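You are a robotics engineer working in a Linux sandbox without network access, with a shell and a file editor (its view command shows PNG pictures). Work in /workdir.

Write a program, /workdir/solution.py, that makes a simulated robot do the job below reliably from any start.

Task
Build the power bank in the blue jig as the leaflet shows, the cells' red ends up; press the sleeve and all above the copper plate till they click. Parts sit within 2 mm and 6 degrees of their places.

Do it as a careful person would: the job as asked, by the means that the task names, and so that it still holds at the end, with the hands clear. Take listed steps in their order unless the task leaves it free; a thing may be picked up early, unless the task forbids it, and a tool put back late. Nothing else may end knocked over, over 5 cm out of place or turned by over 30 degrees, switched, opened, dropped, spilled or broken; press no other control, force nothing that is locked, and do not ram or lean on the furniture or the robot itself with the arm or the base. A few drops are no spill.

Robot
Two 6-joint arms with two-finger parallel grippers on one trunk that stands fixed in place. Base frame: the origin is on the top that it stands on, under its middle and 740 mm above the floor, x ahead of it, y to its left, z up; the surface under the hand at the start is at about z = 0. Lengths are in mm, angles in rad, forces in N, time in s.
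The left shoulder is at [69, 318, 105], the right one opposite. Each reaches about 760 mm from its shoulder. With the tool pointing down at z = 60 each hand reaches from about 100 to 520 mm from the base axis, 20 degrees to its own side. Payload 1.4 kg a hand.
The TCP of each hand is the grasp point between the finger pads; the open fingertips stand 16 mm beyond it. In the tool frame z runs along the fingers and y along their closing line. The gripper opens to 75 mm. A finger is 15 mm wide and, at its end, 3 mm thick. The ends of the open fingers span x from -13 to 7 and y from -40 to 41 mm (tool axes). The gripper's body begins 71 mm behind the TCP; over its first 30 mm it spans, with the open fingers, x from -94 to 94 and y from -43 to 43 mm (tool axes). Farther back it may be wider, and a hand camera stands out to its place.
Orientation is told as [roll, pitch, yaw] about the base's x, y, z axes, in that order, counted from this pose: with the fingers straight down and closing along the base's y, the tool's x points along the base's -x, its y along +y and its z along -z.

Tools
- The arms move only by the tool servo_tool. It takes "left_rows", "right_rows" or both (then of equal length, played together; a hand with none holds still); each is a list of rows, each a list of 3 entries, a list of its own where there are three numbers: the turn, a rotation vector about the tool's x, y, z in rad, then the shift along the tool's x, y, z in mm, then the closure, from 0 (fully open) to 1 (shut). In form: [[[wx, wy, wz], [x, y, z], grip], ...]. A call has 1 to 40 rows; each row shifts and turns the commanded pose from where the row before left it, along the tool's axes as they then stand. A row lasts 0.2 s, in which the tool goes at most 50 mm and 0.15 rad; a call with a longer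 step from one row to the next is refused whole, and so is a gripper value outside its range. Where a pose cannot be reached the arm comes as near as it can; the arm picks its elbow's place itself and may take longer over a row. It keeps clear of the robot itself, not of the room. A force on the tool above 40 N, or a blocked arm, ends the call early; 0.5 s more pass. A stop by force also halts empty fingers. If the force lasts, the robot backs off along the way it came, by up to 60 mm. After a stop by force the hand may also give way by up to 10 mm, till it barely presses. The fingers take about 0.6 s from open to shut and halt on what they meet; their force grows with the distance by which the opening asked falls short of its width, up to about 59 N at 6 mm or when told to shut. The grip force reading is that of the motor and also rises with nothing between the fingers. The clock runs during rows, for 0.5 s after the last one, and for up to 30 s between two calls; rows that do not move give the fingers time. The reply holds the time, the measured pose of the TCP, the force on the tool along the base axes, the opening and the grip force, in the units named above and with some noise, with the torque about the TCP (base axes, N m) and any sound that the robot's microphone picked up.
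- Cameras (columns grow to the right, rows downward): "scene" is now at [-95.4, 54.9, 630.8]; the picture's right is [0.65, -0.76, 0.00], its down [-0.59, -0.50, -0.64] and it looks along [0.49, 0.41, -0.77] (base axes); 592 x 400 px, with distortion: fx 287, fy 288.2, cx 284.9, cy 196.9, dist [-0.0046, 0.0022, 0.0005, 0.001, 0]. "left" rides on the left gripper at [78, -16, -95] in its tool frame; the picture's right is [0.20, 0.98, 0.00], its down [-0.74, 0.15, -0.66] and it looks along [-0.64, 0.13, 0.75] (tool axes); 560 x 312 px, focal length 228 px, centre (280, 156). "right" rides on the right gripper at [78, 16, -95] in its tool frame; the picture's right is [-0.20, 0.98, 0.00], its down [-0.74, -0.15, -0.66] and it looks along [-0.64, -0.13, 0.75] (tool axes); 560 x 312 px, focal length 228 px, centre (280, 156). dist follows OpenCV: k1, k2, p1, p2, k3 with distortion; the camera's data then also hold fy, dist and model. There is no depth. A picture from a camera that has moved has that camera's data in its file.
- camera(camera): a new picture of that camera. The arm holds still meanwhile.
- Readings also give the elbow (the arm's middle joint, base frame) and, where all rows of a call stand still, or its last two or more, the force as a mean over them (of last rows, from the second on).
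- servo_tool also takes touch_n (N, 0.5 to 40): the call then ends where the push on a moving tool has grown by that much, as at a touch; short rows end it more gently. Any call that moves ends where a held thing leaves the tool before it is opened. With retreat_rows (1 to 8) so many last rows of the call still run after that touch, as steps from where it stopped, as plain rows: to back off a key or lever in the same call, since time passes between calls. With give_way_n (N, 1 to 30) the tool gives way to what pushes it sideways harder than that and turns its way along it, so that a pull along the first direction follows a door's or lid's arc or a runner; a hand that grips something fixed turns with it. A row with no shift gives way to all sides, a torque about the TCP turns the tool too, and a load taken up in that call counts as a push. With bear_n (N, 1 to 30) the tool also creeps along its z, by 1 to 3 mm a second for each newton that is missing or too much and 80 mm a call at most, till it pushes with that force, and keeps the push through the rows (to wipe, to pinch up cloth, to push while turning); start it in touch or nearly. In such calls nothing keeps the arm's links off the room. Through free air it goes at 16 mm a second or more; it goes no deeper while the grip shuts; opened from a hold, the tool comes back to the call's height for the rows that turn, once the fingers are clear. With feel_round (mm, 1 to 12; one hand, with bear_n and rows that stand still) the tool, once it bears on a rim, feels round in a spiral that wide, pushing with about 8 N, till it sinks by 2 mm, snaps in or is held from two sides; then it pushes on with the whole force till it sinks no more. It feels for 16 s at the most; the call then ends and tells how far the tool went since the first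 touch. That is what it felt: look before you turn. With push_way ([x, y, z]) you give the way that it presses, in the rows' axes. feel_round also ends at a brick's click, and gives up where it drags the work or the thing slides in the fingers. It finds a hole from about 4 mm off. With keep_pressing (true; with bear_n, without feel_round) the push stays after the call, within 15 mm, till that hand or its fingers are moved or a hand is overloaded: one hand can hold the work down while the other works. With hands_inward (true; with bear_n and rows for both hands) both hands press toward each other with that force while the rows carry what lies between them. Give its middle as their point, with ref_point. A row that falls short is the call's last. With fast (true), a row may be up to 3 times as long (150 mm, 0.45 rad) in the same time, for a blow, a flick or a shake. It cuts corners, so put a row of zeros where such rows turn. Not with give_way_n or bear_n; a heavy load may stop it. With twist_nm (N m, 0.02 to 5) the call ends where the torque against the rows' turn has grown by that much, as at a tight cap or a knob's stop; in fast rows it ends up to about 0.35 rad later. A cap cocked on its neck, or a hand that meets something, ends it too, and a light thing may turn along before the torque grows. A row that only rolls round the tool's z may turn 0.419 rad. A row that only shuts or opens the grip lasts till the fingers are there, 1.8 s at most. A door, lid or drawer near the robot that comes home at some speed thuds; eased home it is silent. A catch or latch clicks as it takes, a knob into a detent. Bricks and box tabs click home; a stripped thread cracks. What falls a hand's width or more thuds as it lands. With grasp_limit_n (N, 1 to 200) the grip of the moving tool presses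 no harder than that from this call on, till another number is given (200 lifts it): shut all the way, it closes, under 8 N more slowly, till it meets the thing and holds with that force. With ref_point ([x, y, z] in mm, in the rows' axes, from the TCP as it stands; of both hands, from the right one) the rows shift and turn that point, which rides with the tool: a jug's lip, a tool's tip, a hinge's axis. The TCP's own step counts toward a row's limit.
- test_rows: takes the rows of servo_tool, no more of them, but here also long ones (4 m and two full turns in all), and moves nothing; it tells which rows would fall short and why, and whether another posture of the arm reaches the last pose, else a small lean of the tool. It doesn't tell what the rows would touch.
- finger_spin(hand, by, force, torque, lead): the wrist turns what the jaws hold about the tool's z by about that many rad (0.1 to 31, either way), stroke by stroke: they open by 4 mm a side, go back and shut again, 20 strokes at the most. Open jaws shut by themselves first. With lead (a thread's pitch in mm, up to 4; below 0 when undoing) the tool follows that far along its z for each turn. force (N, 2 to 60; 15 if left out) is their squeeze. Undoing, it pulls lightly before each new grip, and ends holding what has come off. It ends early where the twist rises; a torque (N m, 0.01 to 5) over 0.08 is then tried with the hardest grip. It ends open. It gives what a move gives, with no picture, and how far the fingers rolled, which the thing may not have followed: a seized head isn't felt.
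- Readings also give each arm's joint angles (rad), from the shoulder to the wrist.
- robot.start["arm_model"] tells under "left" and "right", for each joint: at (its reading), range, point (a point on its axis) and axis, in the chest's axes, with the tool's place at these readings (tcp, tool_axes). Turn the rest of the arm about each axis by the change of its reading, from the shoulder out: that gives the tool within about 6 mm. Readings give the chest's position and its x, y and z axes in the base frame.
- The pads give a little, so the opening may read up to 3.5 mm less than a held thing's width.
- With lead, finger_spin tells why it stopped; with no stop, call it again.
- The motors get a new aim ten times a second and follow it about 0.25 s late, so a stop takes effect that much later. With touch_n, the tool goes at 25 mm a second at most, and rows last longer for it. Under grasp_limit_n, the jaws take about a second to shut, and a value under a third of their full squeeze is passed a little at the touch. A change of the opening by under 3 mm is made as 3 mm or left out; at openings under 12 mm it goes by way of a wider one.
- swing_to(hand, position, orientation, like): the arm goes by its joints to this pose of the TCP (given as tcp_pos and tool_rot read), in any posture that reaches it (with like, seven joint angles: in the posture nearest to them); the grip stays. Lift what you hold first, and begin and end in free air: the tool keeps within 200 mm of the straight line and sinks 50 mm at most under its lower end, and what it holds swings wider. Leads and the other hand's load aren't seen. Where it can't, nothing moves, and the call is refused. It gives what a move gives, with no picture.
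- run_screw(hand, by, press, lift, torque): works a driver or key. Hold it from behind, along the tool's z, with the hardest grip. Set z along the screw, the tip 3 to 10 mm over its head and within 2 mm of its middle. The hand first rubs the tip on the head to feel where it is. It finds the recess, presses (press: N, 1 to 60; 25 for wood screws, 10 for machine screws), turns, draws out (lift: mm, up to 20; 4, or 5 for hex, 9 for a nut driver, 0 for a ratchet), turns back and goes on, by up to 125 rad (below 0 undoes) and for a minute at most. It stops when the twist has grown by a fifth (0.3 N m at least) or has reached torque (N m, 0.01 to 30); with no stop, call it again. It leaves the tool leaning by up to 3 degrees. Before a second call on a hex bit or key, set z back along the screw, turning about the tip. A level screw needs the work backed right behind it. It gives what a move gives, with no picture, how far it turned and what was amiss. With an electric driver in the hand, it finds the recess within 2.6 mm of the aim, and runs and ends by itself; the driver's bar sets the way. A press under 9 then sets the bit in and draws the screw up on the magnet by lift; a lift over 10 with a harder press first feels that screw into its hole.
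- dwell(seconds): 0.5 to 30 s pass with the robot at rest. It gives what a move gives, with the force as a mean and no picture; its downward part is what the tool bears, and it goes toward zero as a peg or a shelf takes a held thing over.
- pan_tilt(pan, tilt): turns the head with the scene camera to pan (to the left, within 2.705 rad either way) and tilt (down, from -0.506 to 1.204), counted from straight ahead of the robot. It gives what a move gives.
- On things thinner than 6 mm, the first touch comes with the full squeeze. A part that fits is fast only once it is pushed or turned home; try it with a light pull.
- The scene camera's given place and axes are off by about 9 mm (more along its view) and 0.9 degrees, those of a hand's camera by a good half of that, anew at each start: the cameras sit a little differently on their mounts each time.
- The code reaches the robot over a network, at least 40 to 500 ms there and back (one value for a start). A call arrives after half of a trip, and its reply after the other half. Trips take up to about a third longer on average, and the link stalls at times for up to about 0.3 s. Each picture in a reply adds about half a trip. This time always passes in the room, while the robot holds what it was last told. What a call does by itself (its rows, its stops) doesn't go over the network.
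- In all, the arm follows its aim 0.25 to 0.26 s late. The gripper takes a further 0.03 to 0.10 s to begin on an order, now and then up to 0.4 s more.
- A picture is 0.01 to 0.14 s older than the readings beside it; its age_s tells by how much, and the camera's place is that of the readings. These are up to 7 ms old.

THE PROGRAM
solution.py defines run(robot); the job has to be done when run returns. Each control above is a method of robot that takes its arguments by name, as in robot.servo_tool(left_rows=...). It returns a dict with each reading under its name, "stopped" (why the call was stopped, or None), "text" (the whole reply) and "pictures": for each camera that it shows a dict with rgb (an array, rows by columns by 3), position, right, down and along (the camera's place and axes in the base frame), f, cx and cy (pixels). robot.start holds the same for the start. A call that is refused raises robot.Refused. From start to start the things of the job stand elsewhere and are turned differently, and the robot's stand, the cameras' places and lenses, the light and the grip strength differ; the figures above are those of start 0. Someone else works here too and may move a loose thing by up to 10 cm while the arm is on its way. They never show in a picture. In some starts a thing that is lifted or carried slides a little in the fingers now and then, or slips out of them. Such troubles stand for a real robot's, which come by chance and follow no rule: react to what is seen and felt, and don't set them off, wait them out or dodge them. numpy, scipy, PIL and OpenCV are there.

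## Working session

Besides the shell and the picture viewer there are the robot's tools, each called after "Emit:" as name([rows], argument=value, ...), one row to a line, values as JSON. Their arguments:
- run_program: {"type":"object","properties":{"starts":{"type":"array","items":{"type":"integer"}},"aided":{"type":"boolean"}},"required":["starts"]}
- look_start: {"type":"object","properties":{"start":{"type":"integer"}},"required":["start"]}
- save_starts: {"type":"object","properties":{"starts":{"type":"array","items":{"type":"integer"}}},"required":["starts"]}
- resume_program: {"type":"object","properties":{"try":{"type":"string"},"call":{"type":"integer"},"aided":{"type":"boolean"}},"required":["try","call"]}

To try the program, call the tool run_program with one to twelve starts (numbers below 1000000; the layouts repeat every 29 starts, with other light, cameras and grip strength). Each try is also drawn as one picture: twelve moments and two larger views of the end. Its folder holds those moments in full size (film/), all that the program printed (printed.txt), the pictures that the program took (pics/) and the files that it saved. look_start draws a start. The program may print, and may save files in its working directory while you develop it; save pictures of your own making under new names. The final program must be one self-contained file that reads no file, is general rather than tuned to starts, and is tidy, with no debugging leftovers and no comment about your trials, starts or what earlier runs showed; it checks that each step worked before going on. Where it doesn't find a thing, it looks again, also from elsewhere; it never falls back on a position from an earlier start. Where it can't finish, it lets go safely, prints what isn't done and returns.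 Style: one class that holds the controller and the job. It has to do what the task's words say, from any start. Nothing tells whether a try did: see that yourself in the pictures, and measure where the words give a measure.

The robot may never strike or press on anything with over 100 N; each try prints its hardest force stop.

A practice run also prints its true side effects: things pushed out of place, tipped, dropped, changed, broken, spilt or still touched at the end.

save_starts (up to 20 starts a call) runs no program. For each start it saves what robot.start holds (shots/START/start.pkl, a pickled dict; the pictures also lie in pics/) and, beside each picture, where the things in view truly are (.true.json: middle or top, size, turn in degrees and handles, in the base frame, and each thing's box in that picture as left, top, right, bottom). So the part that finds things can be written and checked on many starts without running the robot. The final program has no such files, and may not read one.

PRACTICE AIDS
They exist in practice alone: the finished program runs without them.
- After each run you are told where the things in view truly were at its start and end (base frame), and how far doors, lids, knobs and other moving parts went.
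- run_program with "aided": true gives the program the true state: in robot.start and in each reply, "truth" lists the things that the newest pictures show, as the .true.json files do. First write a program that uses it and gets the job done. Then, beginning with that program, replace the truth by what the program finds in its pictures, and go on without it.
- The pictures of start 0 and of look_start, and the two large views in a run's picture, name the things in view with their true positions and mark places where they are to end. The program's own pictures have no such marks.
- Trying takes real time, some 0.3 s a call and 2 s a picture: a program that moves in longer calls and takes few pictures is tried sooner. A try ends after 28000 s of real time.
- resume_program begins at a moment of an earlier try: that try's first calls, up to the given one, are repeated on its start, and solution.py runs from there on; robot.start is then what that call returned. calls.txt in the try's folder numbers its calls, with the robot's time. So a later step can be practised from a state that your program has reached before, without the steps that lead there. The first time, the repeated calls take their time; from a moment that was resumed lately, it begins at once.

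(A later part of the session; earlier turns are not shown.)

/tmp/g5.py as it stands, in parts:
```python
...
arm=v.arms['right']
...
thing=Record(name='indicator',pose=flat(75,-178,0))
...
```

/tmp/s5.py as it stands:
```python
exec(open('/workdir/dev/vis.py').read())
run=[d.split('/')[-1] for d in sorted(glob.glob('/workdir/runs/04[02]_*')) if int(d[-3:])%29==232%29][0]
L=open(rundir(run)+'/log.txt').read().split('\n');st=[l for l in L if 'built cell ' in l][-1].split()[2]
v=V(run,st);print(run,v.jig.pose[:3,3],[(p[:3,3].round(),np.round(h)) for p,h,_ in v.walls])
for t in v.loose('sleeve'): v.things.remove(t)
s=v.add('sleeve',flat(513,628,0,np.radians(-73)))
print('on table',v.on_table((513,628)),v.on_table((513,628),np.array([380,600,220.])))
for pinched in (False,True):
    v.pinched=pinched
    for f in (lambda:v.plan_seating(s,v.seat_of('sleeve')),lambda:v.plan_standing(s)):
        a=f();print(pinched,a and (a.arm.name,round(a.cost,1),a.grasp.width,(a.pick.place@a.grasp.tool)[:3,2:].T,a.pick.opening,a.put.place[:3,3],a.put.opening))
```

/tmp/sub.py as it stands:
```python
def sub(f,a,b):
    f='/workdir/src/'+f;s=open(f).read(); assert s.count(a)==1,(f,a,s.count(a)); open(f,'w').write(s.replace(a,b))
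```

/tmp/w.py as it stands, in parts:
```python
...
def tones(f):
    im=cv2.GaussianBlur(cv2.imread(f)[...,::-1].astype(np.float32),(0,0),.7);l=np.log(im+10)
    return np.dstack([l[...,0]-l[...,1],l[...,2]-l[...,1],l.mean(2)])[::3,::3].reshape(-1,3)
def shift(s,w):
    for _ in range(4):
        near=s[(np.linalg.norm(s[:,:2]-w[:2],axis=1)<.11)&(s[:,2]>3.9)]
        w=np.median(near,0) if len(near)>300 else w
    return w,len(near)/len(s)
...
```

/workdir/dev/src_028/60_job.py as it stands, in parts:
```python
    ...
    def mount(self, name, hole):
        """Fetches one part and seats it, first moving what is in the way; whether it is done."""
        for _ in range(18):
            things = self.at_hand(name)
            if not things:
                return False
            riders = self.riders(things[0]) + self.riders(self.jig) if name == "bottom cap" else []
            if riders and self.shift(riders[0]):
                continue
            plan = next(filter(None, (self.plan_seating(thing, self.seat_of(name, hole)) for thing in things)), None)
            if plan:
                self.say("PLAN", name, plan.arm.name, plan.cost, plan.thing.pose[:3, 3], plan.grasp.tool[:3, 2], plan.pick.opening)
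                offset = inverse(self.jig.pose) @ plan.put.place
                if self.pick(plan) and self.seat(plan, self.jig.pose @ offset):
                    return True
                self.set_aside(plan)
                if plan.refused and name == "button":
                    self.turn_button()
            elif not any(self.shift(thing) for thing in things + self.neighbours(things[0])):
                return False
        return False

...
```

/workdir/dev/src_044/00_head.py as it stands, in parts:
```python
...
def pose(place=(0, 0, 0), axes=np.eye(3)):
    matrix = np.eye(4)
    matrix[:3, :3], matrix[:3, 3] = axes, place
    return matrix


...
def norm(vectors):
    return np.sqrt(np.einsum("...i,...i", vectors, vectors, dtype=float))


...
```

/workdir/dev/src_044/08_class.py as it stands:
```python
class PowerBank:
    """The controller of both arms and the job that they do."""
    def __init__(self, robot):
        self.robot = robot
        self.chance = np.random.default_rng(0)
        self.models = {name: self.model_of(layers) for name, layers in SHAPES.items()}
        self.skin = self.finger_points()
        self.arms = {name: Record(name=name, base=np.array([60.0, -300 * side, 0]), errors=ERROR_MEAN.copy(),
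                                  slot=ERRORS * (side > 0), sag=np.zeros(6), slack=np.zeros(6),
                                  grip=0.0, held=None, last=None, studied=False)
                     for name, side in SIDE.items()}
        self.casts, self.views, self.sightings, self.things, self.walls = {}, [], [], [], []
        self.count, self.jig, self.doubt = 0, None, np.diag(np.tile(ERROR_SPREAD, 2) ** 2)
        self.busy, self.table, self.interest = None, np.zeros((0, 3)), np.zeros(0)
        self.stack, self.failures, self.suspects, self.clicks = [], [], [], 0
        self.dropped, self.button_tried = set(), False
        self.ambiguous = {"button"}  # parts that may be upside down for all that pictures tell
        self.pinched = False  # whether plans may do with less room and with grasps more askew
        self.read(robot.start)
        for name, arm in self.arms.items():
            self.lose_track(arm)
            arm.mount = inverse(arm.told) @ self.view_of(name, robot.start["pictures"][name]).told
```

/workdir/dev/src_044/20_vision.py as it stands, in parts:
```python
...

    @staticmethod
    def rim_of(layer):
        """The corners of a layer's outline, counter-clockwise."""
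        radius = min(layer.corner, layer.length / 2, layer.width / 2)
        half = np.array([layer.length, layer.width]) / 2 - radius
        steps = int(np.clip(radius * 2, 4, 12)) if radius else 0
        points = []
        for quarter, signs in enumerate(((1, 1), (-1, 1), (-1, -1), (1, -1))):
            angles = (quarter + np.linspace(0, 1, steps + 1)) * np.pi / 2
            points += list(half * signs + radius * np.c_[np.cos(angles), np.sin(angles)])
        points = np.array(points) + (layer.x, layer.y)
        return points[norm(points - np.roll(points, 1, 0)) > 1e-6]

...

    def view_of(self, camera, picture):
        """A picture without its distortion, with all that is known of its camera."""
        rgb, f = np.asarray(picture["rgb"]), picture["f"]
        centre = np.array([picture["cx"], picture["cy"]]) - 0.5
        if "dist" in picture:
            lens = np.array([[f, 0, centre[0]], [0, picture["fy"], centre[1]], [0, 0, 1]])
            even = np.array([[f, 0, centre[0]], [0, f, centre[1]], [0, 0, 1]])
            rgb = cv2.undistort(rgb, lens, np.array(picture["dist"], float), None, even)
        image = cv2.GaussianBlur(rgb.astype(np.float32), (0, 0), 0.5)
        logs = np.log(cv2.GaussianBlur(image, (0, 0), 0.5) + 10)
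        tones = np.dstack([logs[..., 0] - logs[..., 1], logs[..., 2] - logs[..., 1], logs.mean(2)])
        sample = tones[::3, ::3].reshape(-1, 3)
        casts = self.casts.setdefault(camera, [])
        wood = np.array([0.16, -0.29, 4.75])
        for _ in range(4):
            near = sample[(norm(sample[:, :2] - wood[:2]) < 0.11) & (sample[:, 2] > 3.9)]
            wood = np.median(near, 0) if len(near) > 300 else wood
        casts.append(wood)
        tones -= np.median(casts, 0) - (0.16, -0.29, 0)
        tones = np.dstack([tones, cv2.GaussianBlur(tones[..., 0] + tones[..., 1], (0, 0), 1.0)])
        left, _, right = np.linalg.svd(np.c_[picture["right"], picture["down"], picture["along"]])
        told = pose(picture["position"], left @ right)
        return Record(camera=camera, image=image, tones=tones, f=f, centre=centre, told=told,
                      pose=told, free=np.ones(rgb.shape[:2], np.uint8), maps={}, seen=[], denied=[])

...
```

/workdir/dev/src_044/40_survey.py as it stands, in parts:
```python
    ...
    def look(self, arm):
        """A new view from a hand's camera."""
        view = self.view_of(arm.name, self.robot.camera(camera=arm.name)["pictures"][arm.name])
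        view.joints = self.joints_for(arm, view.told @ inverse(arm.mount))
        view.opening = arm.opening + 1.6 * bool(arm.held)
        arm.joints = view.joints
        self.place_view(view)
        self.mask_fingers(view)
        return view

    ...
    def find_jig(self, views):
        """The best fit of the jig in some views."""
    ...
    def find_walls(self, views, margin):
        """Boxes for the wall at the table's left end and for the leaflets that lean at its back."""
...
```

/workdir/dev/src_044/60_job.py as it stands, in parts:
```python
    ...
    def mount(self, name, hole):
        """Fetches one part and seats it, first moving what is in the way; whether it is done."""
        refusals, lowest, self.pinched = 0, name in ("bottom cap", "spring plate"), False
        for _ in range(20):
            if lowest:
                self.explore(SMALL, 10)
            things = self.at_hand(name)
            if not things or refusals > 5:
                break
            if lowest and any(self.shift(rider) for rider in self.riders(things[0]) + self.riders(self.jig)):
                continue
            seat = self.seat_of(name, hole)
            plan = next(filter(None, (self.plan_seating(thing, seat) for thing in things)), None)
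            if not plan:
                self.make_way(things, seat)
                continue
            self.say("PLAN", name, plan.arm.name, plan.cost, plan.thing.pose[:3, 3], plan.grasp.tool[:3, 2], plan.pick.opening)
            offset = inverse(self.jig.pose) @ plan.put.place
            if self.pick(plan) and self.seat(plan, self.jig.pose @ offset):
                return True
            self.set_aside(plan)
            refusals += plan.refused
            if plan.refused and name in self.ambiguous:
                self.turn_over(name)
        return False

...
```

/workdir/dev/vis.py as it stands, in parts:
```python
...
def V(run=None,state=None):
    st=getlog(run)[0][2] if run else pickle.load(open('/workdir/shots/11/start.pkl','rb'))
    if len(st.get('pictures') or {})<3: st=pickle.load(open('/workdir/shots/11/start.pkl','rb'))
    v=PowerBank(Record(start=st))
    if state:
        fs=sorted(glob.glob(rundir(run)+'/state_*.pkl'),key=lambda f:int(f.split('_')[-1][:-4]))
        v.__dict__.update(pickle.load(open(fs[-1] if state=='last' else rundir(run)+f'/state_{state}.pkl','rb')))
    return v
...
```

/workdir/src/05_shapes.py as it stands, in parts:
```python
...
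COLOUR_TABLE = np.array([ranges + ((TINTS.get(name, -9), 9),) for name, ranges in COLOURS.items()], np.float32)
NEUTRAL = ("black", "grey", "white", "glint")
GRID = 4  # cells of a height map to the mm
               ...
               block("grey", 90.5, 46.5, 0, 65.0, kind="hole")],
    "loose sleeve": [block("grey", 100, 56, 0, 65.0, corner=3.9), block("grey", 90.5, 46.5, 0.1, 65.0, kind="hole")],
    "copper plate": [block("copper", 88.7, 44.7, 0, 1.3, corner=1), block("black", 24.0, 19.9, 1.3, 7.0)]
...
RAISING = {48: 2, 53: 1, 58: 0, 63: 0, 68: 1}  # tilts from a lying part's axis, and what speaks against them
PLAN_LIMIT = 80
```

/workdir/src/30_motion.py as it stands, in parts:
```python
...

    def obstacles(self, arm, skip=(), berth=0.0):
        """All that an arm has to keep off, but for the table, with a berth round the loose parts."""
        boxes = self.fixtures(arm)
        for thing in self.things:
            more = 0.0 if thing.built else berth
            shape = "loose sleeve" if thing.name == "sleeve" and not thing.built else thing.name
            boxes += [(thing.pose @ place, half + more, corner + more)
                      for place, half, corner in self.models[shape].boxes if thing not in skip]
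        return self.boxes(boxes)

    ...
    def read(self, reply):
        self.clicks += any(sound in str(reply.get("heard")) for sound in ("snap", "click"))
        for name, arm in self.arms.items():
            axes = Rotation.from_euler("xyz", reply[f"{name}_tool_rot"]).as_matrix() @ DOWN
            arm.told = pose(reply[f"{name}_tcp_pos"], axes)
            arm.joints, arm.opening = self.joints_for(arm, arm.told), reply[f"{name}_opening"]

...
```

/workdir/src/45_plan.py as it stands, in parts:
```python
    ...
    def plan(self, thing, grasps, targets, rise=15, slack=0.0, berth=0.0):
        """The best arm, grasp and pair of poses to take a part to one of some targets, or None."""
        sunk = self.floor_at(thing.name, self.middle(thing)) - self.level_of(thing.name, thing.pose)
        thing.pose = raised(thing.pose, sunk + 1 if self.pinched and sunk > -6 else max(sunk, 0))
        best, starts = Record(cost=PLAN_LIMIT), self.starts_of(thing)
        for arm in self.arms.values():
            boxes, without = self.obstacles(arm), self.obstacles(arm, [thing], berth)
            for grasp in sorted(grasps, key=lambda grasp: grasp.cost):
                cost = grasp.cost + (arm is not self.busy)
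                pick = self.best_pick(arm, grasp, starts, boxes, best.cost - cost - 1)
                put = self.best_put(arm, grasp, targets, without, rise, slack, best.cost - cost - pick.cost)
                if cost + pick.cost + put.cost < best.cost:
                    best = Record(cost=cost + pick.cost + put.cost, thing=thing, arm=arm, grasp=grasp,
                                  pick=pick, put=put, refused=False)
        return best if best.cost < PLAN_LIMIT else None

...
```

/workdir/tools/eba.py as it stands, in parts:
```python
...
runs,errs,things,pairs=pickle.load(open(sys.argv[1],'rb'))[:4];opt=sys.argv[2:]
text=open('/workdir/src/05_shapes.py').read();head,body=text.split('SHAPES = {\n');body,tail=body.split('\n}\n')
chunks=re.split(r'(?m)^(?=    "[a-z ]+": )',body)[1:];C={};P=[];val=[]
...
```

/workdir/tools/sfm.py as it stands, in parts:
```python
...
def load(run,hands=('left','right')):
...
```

```bash
cd /workdir && cat > /tmp/e5.py <<'E'
exec(open('/tmp/sub.py').read())
sub('20_vision.py','''        sample = tones[::3, ::3].reshape(-1, 3)
        casts = self.casts.setdefault(camera, [])
        wood = np.array([0.16, -0.29, 4.75])
        for _ in range(4):
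            near = sample[(norm(sample[:, :2] - wood[:2]) < 0.11) & (sample[:, 2] > 3.9)]
            wood = np.median(near, 0) if len(near) > 300 else wood
        casts.append(wood)
        tones -= np.median(casts, 0) - (0.16, -0.29, 0)
''','''        casts = self.casts.setdefault(camera, [])
        casts.append(self.wood_in(tones[::3, ::3].reshape(-1, 3)))
        tones -= np.median(casts, 0) - WOOD * (1, 1, 0)
''')
sub('20_vision.py','''    def view_of(self, camera''','''    @staticmethod
    def wood_in(tones):
        """The table's tone in a picture: the warmest common one, as under a warm cast the wall passes for wood."""
        lit, found = tones[tones[:, 2] > 3.9], []
        for wood in (WOOD, WOOD + (0.15, -0.15, 0)):
            for _ in range(4):
                near = lit[norm(lit[:, :2] - wood[:2]) < 0.11]
                wood = np.median(near, 0) if len(near) > 300 else wood
            found.append(wood)
        return found[int(len(near) > 0.12 * len(tones) and found[1][1] < found[0][1] - 0.1)]

    def view_of(self, camera''')
sub('05_shapes.py','''NEUTRAL = (''','''WOOD = np.array([0.16, -0.29, 4.75])  # the table's usual tones
NEUTRAL = (''')
E
python /tmp/e5.py; cat > /tmp/w2.py <<'E'
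exec(open('/workdir/dev/vis.py').read())
exec(open('/tmp/w.py').read().split('rows=[]')[0])
n=0
for r in sorted(glob.glob('runs/04[124]_*')):
    for c in ('scene','left','right'):
        for f in sorted(glob.glob(r+f'/pics/*_{c}.png'),key=key)[:5]:
            s=tones(f);a=shift(s,WOOD)[0];b=PowerBank.wood_in(s);n+=1
            if np.abs(a-b).max()>.01: print(f[5:],a,b)
print(n)
import json
v=V();vs=[]
for f in sorted(glob.glob('runs/044_start230/pics/*_scene.png'),key=key)[1:3]:
    j=json.load(open(f[:-3]+'json'));p=dict(j,rgb=cv2.imread(f)[...,::-1])
    try: vs.append(v.view_of('scene',p))
    except Exception as e: print(e,j)
print(v.find_jig(vs).pose[:3,3],[(p[:3,3].round(),np.round(h)) for p,h,_ in (setattr(v,'jig',v.things[-1]) or v.find_walls(vs,25))])
E
python /tmp/w2.py
```

```text
044_start230/pics/000_scene.png [ 0.21 -0.21  4.38] [ 0.33 -0.42  4.83]
044_start230/pics/007_scene.png [ 0.19 -0.19  4.78] [ 0.33 -0.42  4.77]
044_start230/pics/009_scene.png [ 0.21 -0.21  4.57] [ 0.33 -0.42  4.74]
044_start230/pics/011_scene.png [ 0.2  -0.21  4.66] [ 0.33 -0.42  4.79]
044_start230/pics/013_scene.png [ 0.2  -0.21  4.67] [ 0.33 -0.42  4.73]
397
[244.39  -2.11   0.  ] [(array([   0., 1035.,    0.]), array([2000,  500, 2000])), (array([618.,   8., 147.]), array([ 60., 252., 200.])), (array([ 626., -599.,  147.]), array([ 60., 252., 200.]))]
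```

```bash
cd /workdir && python - <<'E'
import cv2,glob,numpy as np,json
key=lambda p:int(p.split('/')[-1].split('_')[0])
ims=[]
for f in sorted([p for p in glob.glob('runs/044_start235/pics/*.png') if 'scene' not in p],key=key):
    j=json.load(open(f[:-3]+'json'));d=np.array([500,-280,5.])-j['position'];z=d@j['along']
    if z>30 and np.linalg.norm(d)<420 and abs(d@j['right'])/z<1.1 and abs(d@j['down'])/z<.62:
        im=cv2.imread(f)[::-1,::-1].copy();cv2.putText(im,str(key(f)),(3,22),0,.9,(0,255,255),2);ims.append(cv2.resize(im,None,fx=.8,fy=.8,interpolation=cv2.INTER_AREA))
print(len(ims));ims=ims[:15]+[np.zeros_like(ims[0])]*15
cv2.imwrite('view/b.png',np.vstack([np.hstack(ims[k:k+3]) for k in range(0,15,3)]))
E
```

```text
22
```

View /workdir/view/b.png

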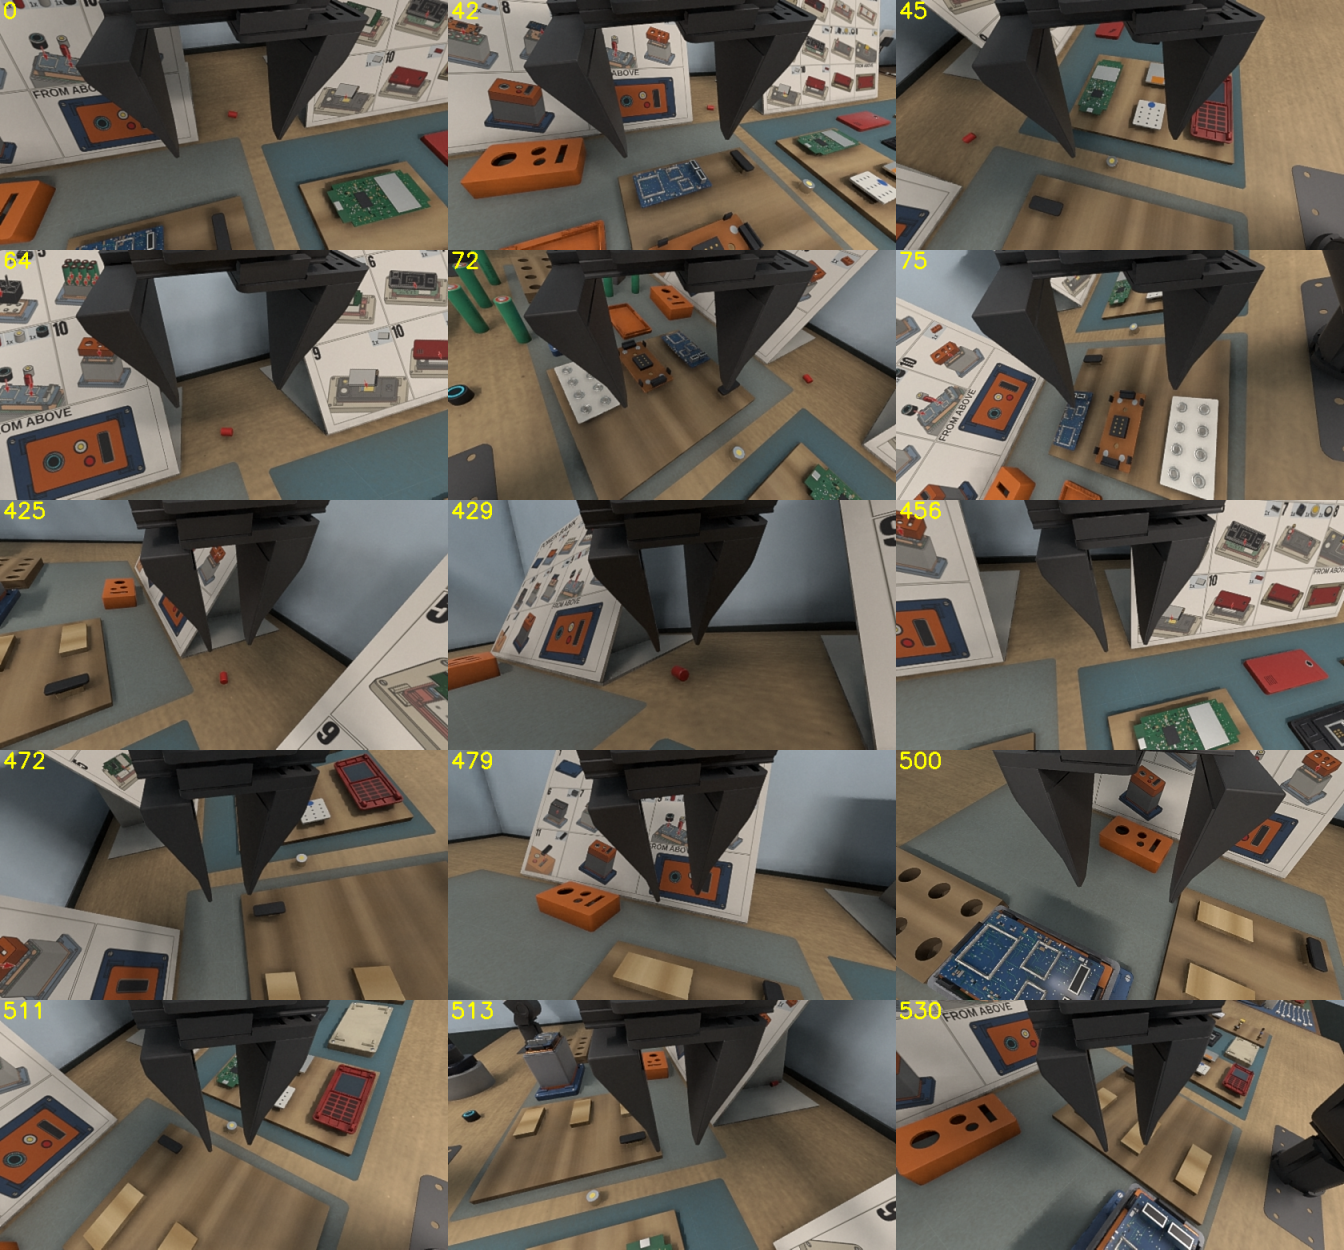

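```bash
cd /workdir && python - <<'E'
import cv2,glob,numpy as np,json
key=lambda p:int(p.split('/')[-1].split('_')[0])
ims=[]
for f in sorted([p for p in glob.glob('runs/044_start235/pics/*.png') if 'scene' not in p],key=key):
    if 420<key(f)<460:
        j=json.load(open(f[:-3]+'json'));print(key(f),np.round(j['position']),end='; ')
        im=cv2.imread(f)[::-1,::-1].copy();cv2.putText(im,str(key(f)),(3,22),0,.9,(0,255,255),2);ims.append(cv2.resize(im,None,fx=.8,fy=.8,interpolation=cv2.INTER_AREA))
ims=ims[:12]+[np.zeros_like(ims[0])]*12
cv2.imwrite('view/b.png',np.vstack([np.hstack(ims[k:k+3]) for k in range(0,12,3)]))
E
echo; sed -n 378,408p runs/044_start235/calls.txt | awk '{printf "%s:%s:%s ",$1,$2,substr($4,1,3)}'
```

```text
422 [ 188. -117.  219.]; 425 [ 411. -459.  183.]; 427 [ 396. -413.  124.]; 429 [ 391. -417.   62.]; 446 [ 407. -217.  199.]; 448 [ 103. -365.  212.]; 451 [ 48. 433. 229.]; 454 [ -30. -118.  203.]; 456 [ 331. -365.  206.]; 
378:702.0:ser 379:703.4:ser 380:703.6:cam 381:706.7:ser 382:710.7:ser 383:710.8:cam 384:713.5:ser 385:713.6:cam 386:716.0:ser 387:716.1:cam 388:717.5:ser 389:719.3:ser 390:720.5:ser 391:721.5:ser 392:722.6:ser 393:723.6:ser 394:724.6:ser 395:725.6:ser 396:726.7:ser 397:727.5:ser 398:728.5:ser 399:729.5:ser 400:730.6:ser 401:733.2:ser 402:739.1:ser 403:739.2:cam 404:744.0:ser 405:744.1:cam 406:750.0:ser 407:753.1:ser 408:753.2:cam 
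```

View /workdir/view/b.png

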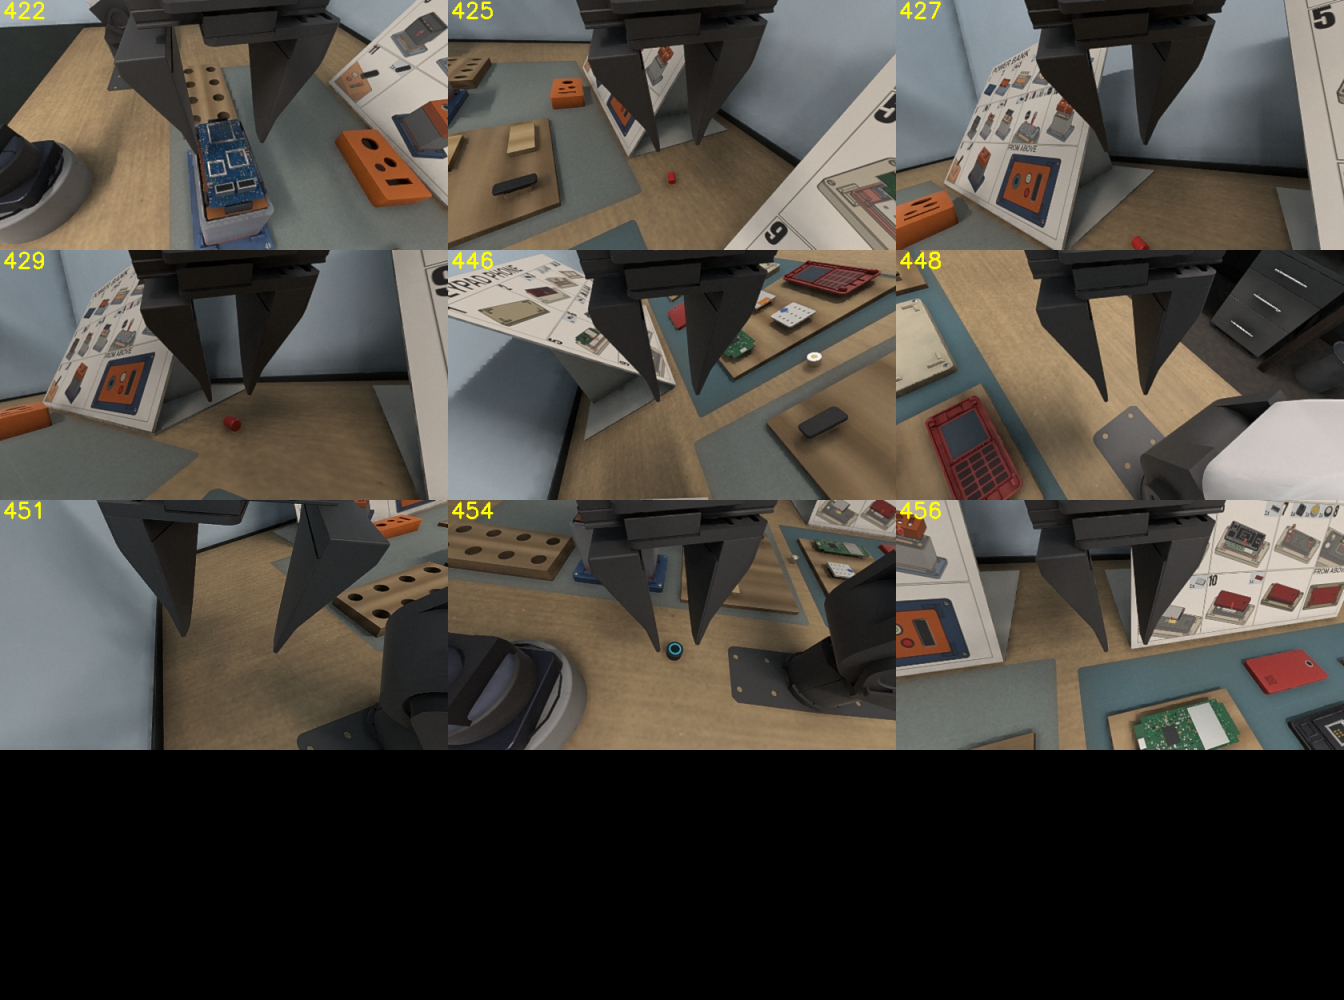

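```bash
cd /workdir && cat > /tmp/e6.py <<'E'
exec(open('/tmp/sub.py').read())
sub('05_shapes.py','"loose sleeve": [','"sleeve walls": [')
sub('30_motion.py','''skip=(), berth=0.0):
        """All that an arm has to keep off, but for the table, with a berth round the loose parts."""''','''skip=(), berth=0.0, wanted=None):
        """All that an arm has to keep off, but for the table, with a berth round the loose parts.

        A finger may go into the sleeve only if that is the wanted part."""''')
sub('30_motion.py','''"loose sleeve" if thing.name == "sleeve" and not thing.built else''','''"sleeve walls" if thing is wanted and thing.name == "sleeve" else''')
sub('45_plan.py','boxes, without = self.obstacles(arm), self.obstacles(arm, [thing], berth)','boxes, without = self.obstacles(arm, wanted=thing), self.obstacles(arm, [thing], berth)')
sub('60_job.py','''        for _ in range(20):
            if lowest:''','''        enough = self.pictures + PATIENCE
        for _ in range(20):
            if self.pictures > enough or refusals > 5:
                break
            if lowest:''')
sub('60_job.py','if not things or refusals > 5:','if not things:')
sub('05_shapes.py','PLAN_LIMIT = 80\n','PLAN_LIMIT = 80\nPATIENCE = 160  # pictures after which a part is given up\n')
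sub('40_survey.py','''        arm.joints = view.joints
''','''        arm.joints, self.pictures = view.joints, self.pictures + 1
''')
sub('08_class.py','self.stack, self.failures, self.suspects, self.clicks = [], [], [], 0','self.stack, self.failures, self.suspects, self.clicks, self.pictures = [], [], [], 0, 0')
E
python /tmp/e6.py && python /tmp/s5.py | tail -5 && python tools/build.py final && python tools/lint.py; python /tmp/u.py; diff dev/final_044.py solution.py | grep '^>' ; cp solution.py dev/final_045.py
```

```text
False ('left', np.float64(26.7), 5, array([[  0.45,   0.14,  -0.88],
       [520.13, 580.4 ,  67.48]]), 22, array([120.  , 556.53,   0.  ]), 21)
True None
True ('left', np.float64(26.7), 5, array([[  0.45,   0.14,  -0.88],
       [520.13, 580.4 ,  67.48]]), 22, array([120.  , 556.53,   0.  ]), 21)
2557 lines
undefined set()
long 0 nodoc ['__init__']
['print("Not done: " + ", ".join(undone) if undone else "The power bank is built."']
unused run
unused __init__
> WOOD = np.array([0.16, -0.29, 4.75])  # the table's usual tones
>     "sleeve walls": [block("grey", 100, 56, 0, 65.0, corner=3.9), block("grey", 90.5, 46.5, 0.1, 65.0, kind="hole")],
> PATIENCE = 160  # pictures after which a part is given up
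>         self.stack, self.failures, self.suspects, self.clicks, self.pictures = [], [], [], 0, 0
>     @staticmethod
>     def wood_in(tones):
>         """The table's tone in a picture: the warmest common one, as under a warm cast the wall passes for wood."""
>         lit, found = tones[tones[:, 2] > 3.9], []
>         for wood in (WOOD, WOOD + (0.15, -0.15, 0)):
>             for _ in range(4):
>                 near = lit[norm(lit[:, :2] - wood[:2]) < 0.11]
>                 wood = np.median(near, 0) if len(near) > 300 else wood
>             found.append(wood)
>         return found[int(len(near) > 0.12 * len(tones) and found[1][1] < found[0][1] - 0.1)]
> 
>         casts.append(self.wood_in(tones[::3, ::3].reshape(-1, 3)))
>         tones -= np.median(casts, 0) - WOOD * (1, 1, 0)
>     def obstacles(self, arm, skip=(), berth=0.0, wanted=None):
>         """All that an arm has to keep off, but for the table, with a berth round the loose parts.
> 
>         A finger may go into the sleeve only if that is the wanted part."""
>             shape = "sleeve walls" if thing is wanted and thing.name == "sleeve" else thing.name
>                       for place, half, corner in self.models[shape].boxes if thing not in skip]
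>         arm.joints, self.pictures = view.joints, self.pictures + 1
>         """Grasps of a standing part with the very ends of slanting fingers, for where the hand has no room."""
>         if name == "sleeve":
>             return [self.grasp(flat(x, 0, 52, np.pi / 2), angle, 5, 12)
>                     for x in (-47.6, 47.6) for angle in np.radians([0, -16, 16, -28, 28, -40, 40])]
>             boxes, without = self.obstacles(arm, wanted=thing), self.obstacles(arm, [thing], berth)
>         enough = self.pictures + PATIENCE
>             if self.pictures > enough or refusals > 5:
>                 break
>             if not things:
```

```bash
cd /workdir; cmp solution.py dev/final_045.py && echo same; wc -l solution.py
```

```text
same
2557 solution.py
```

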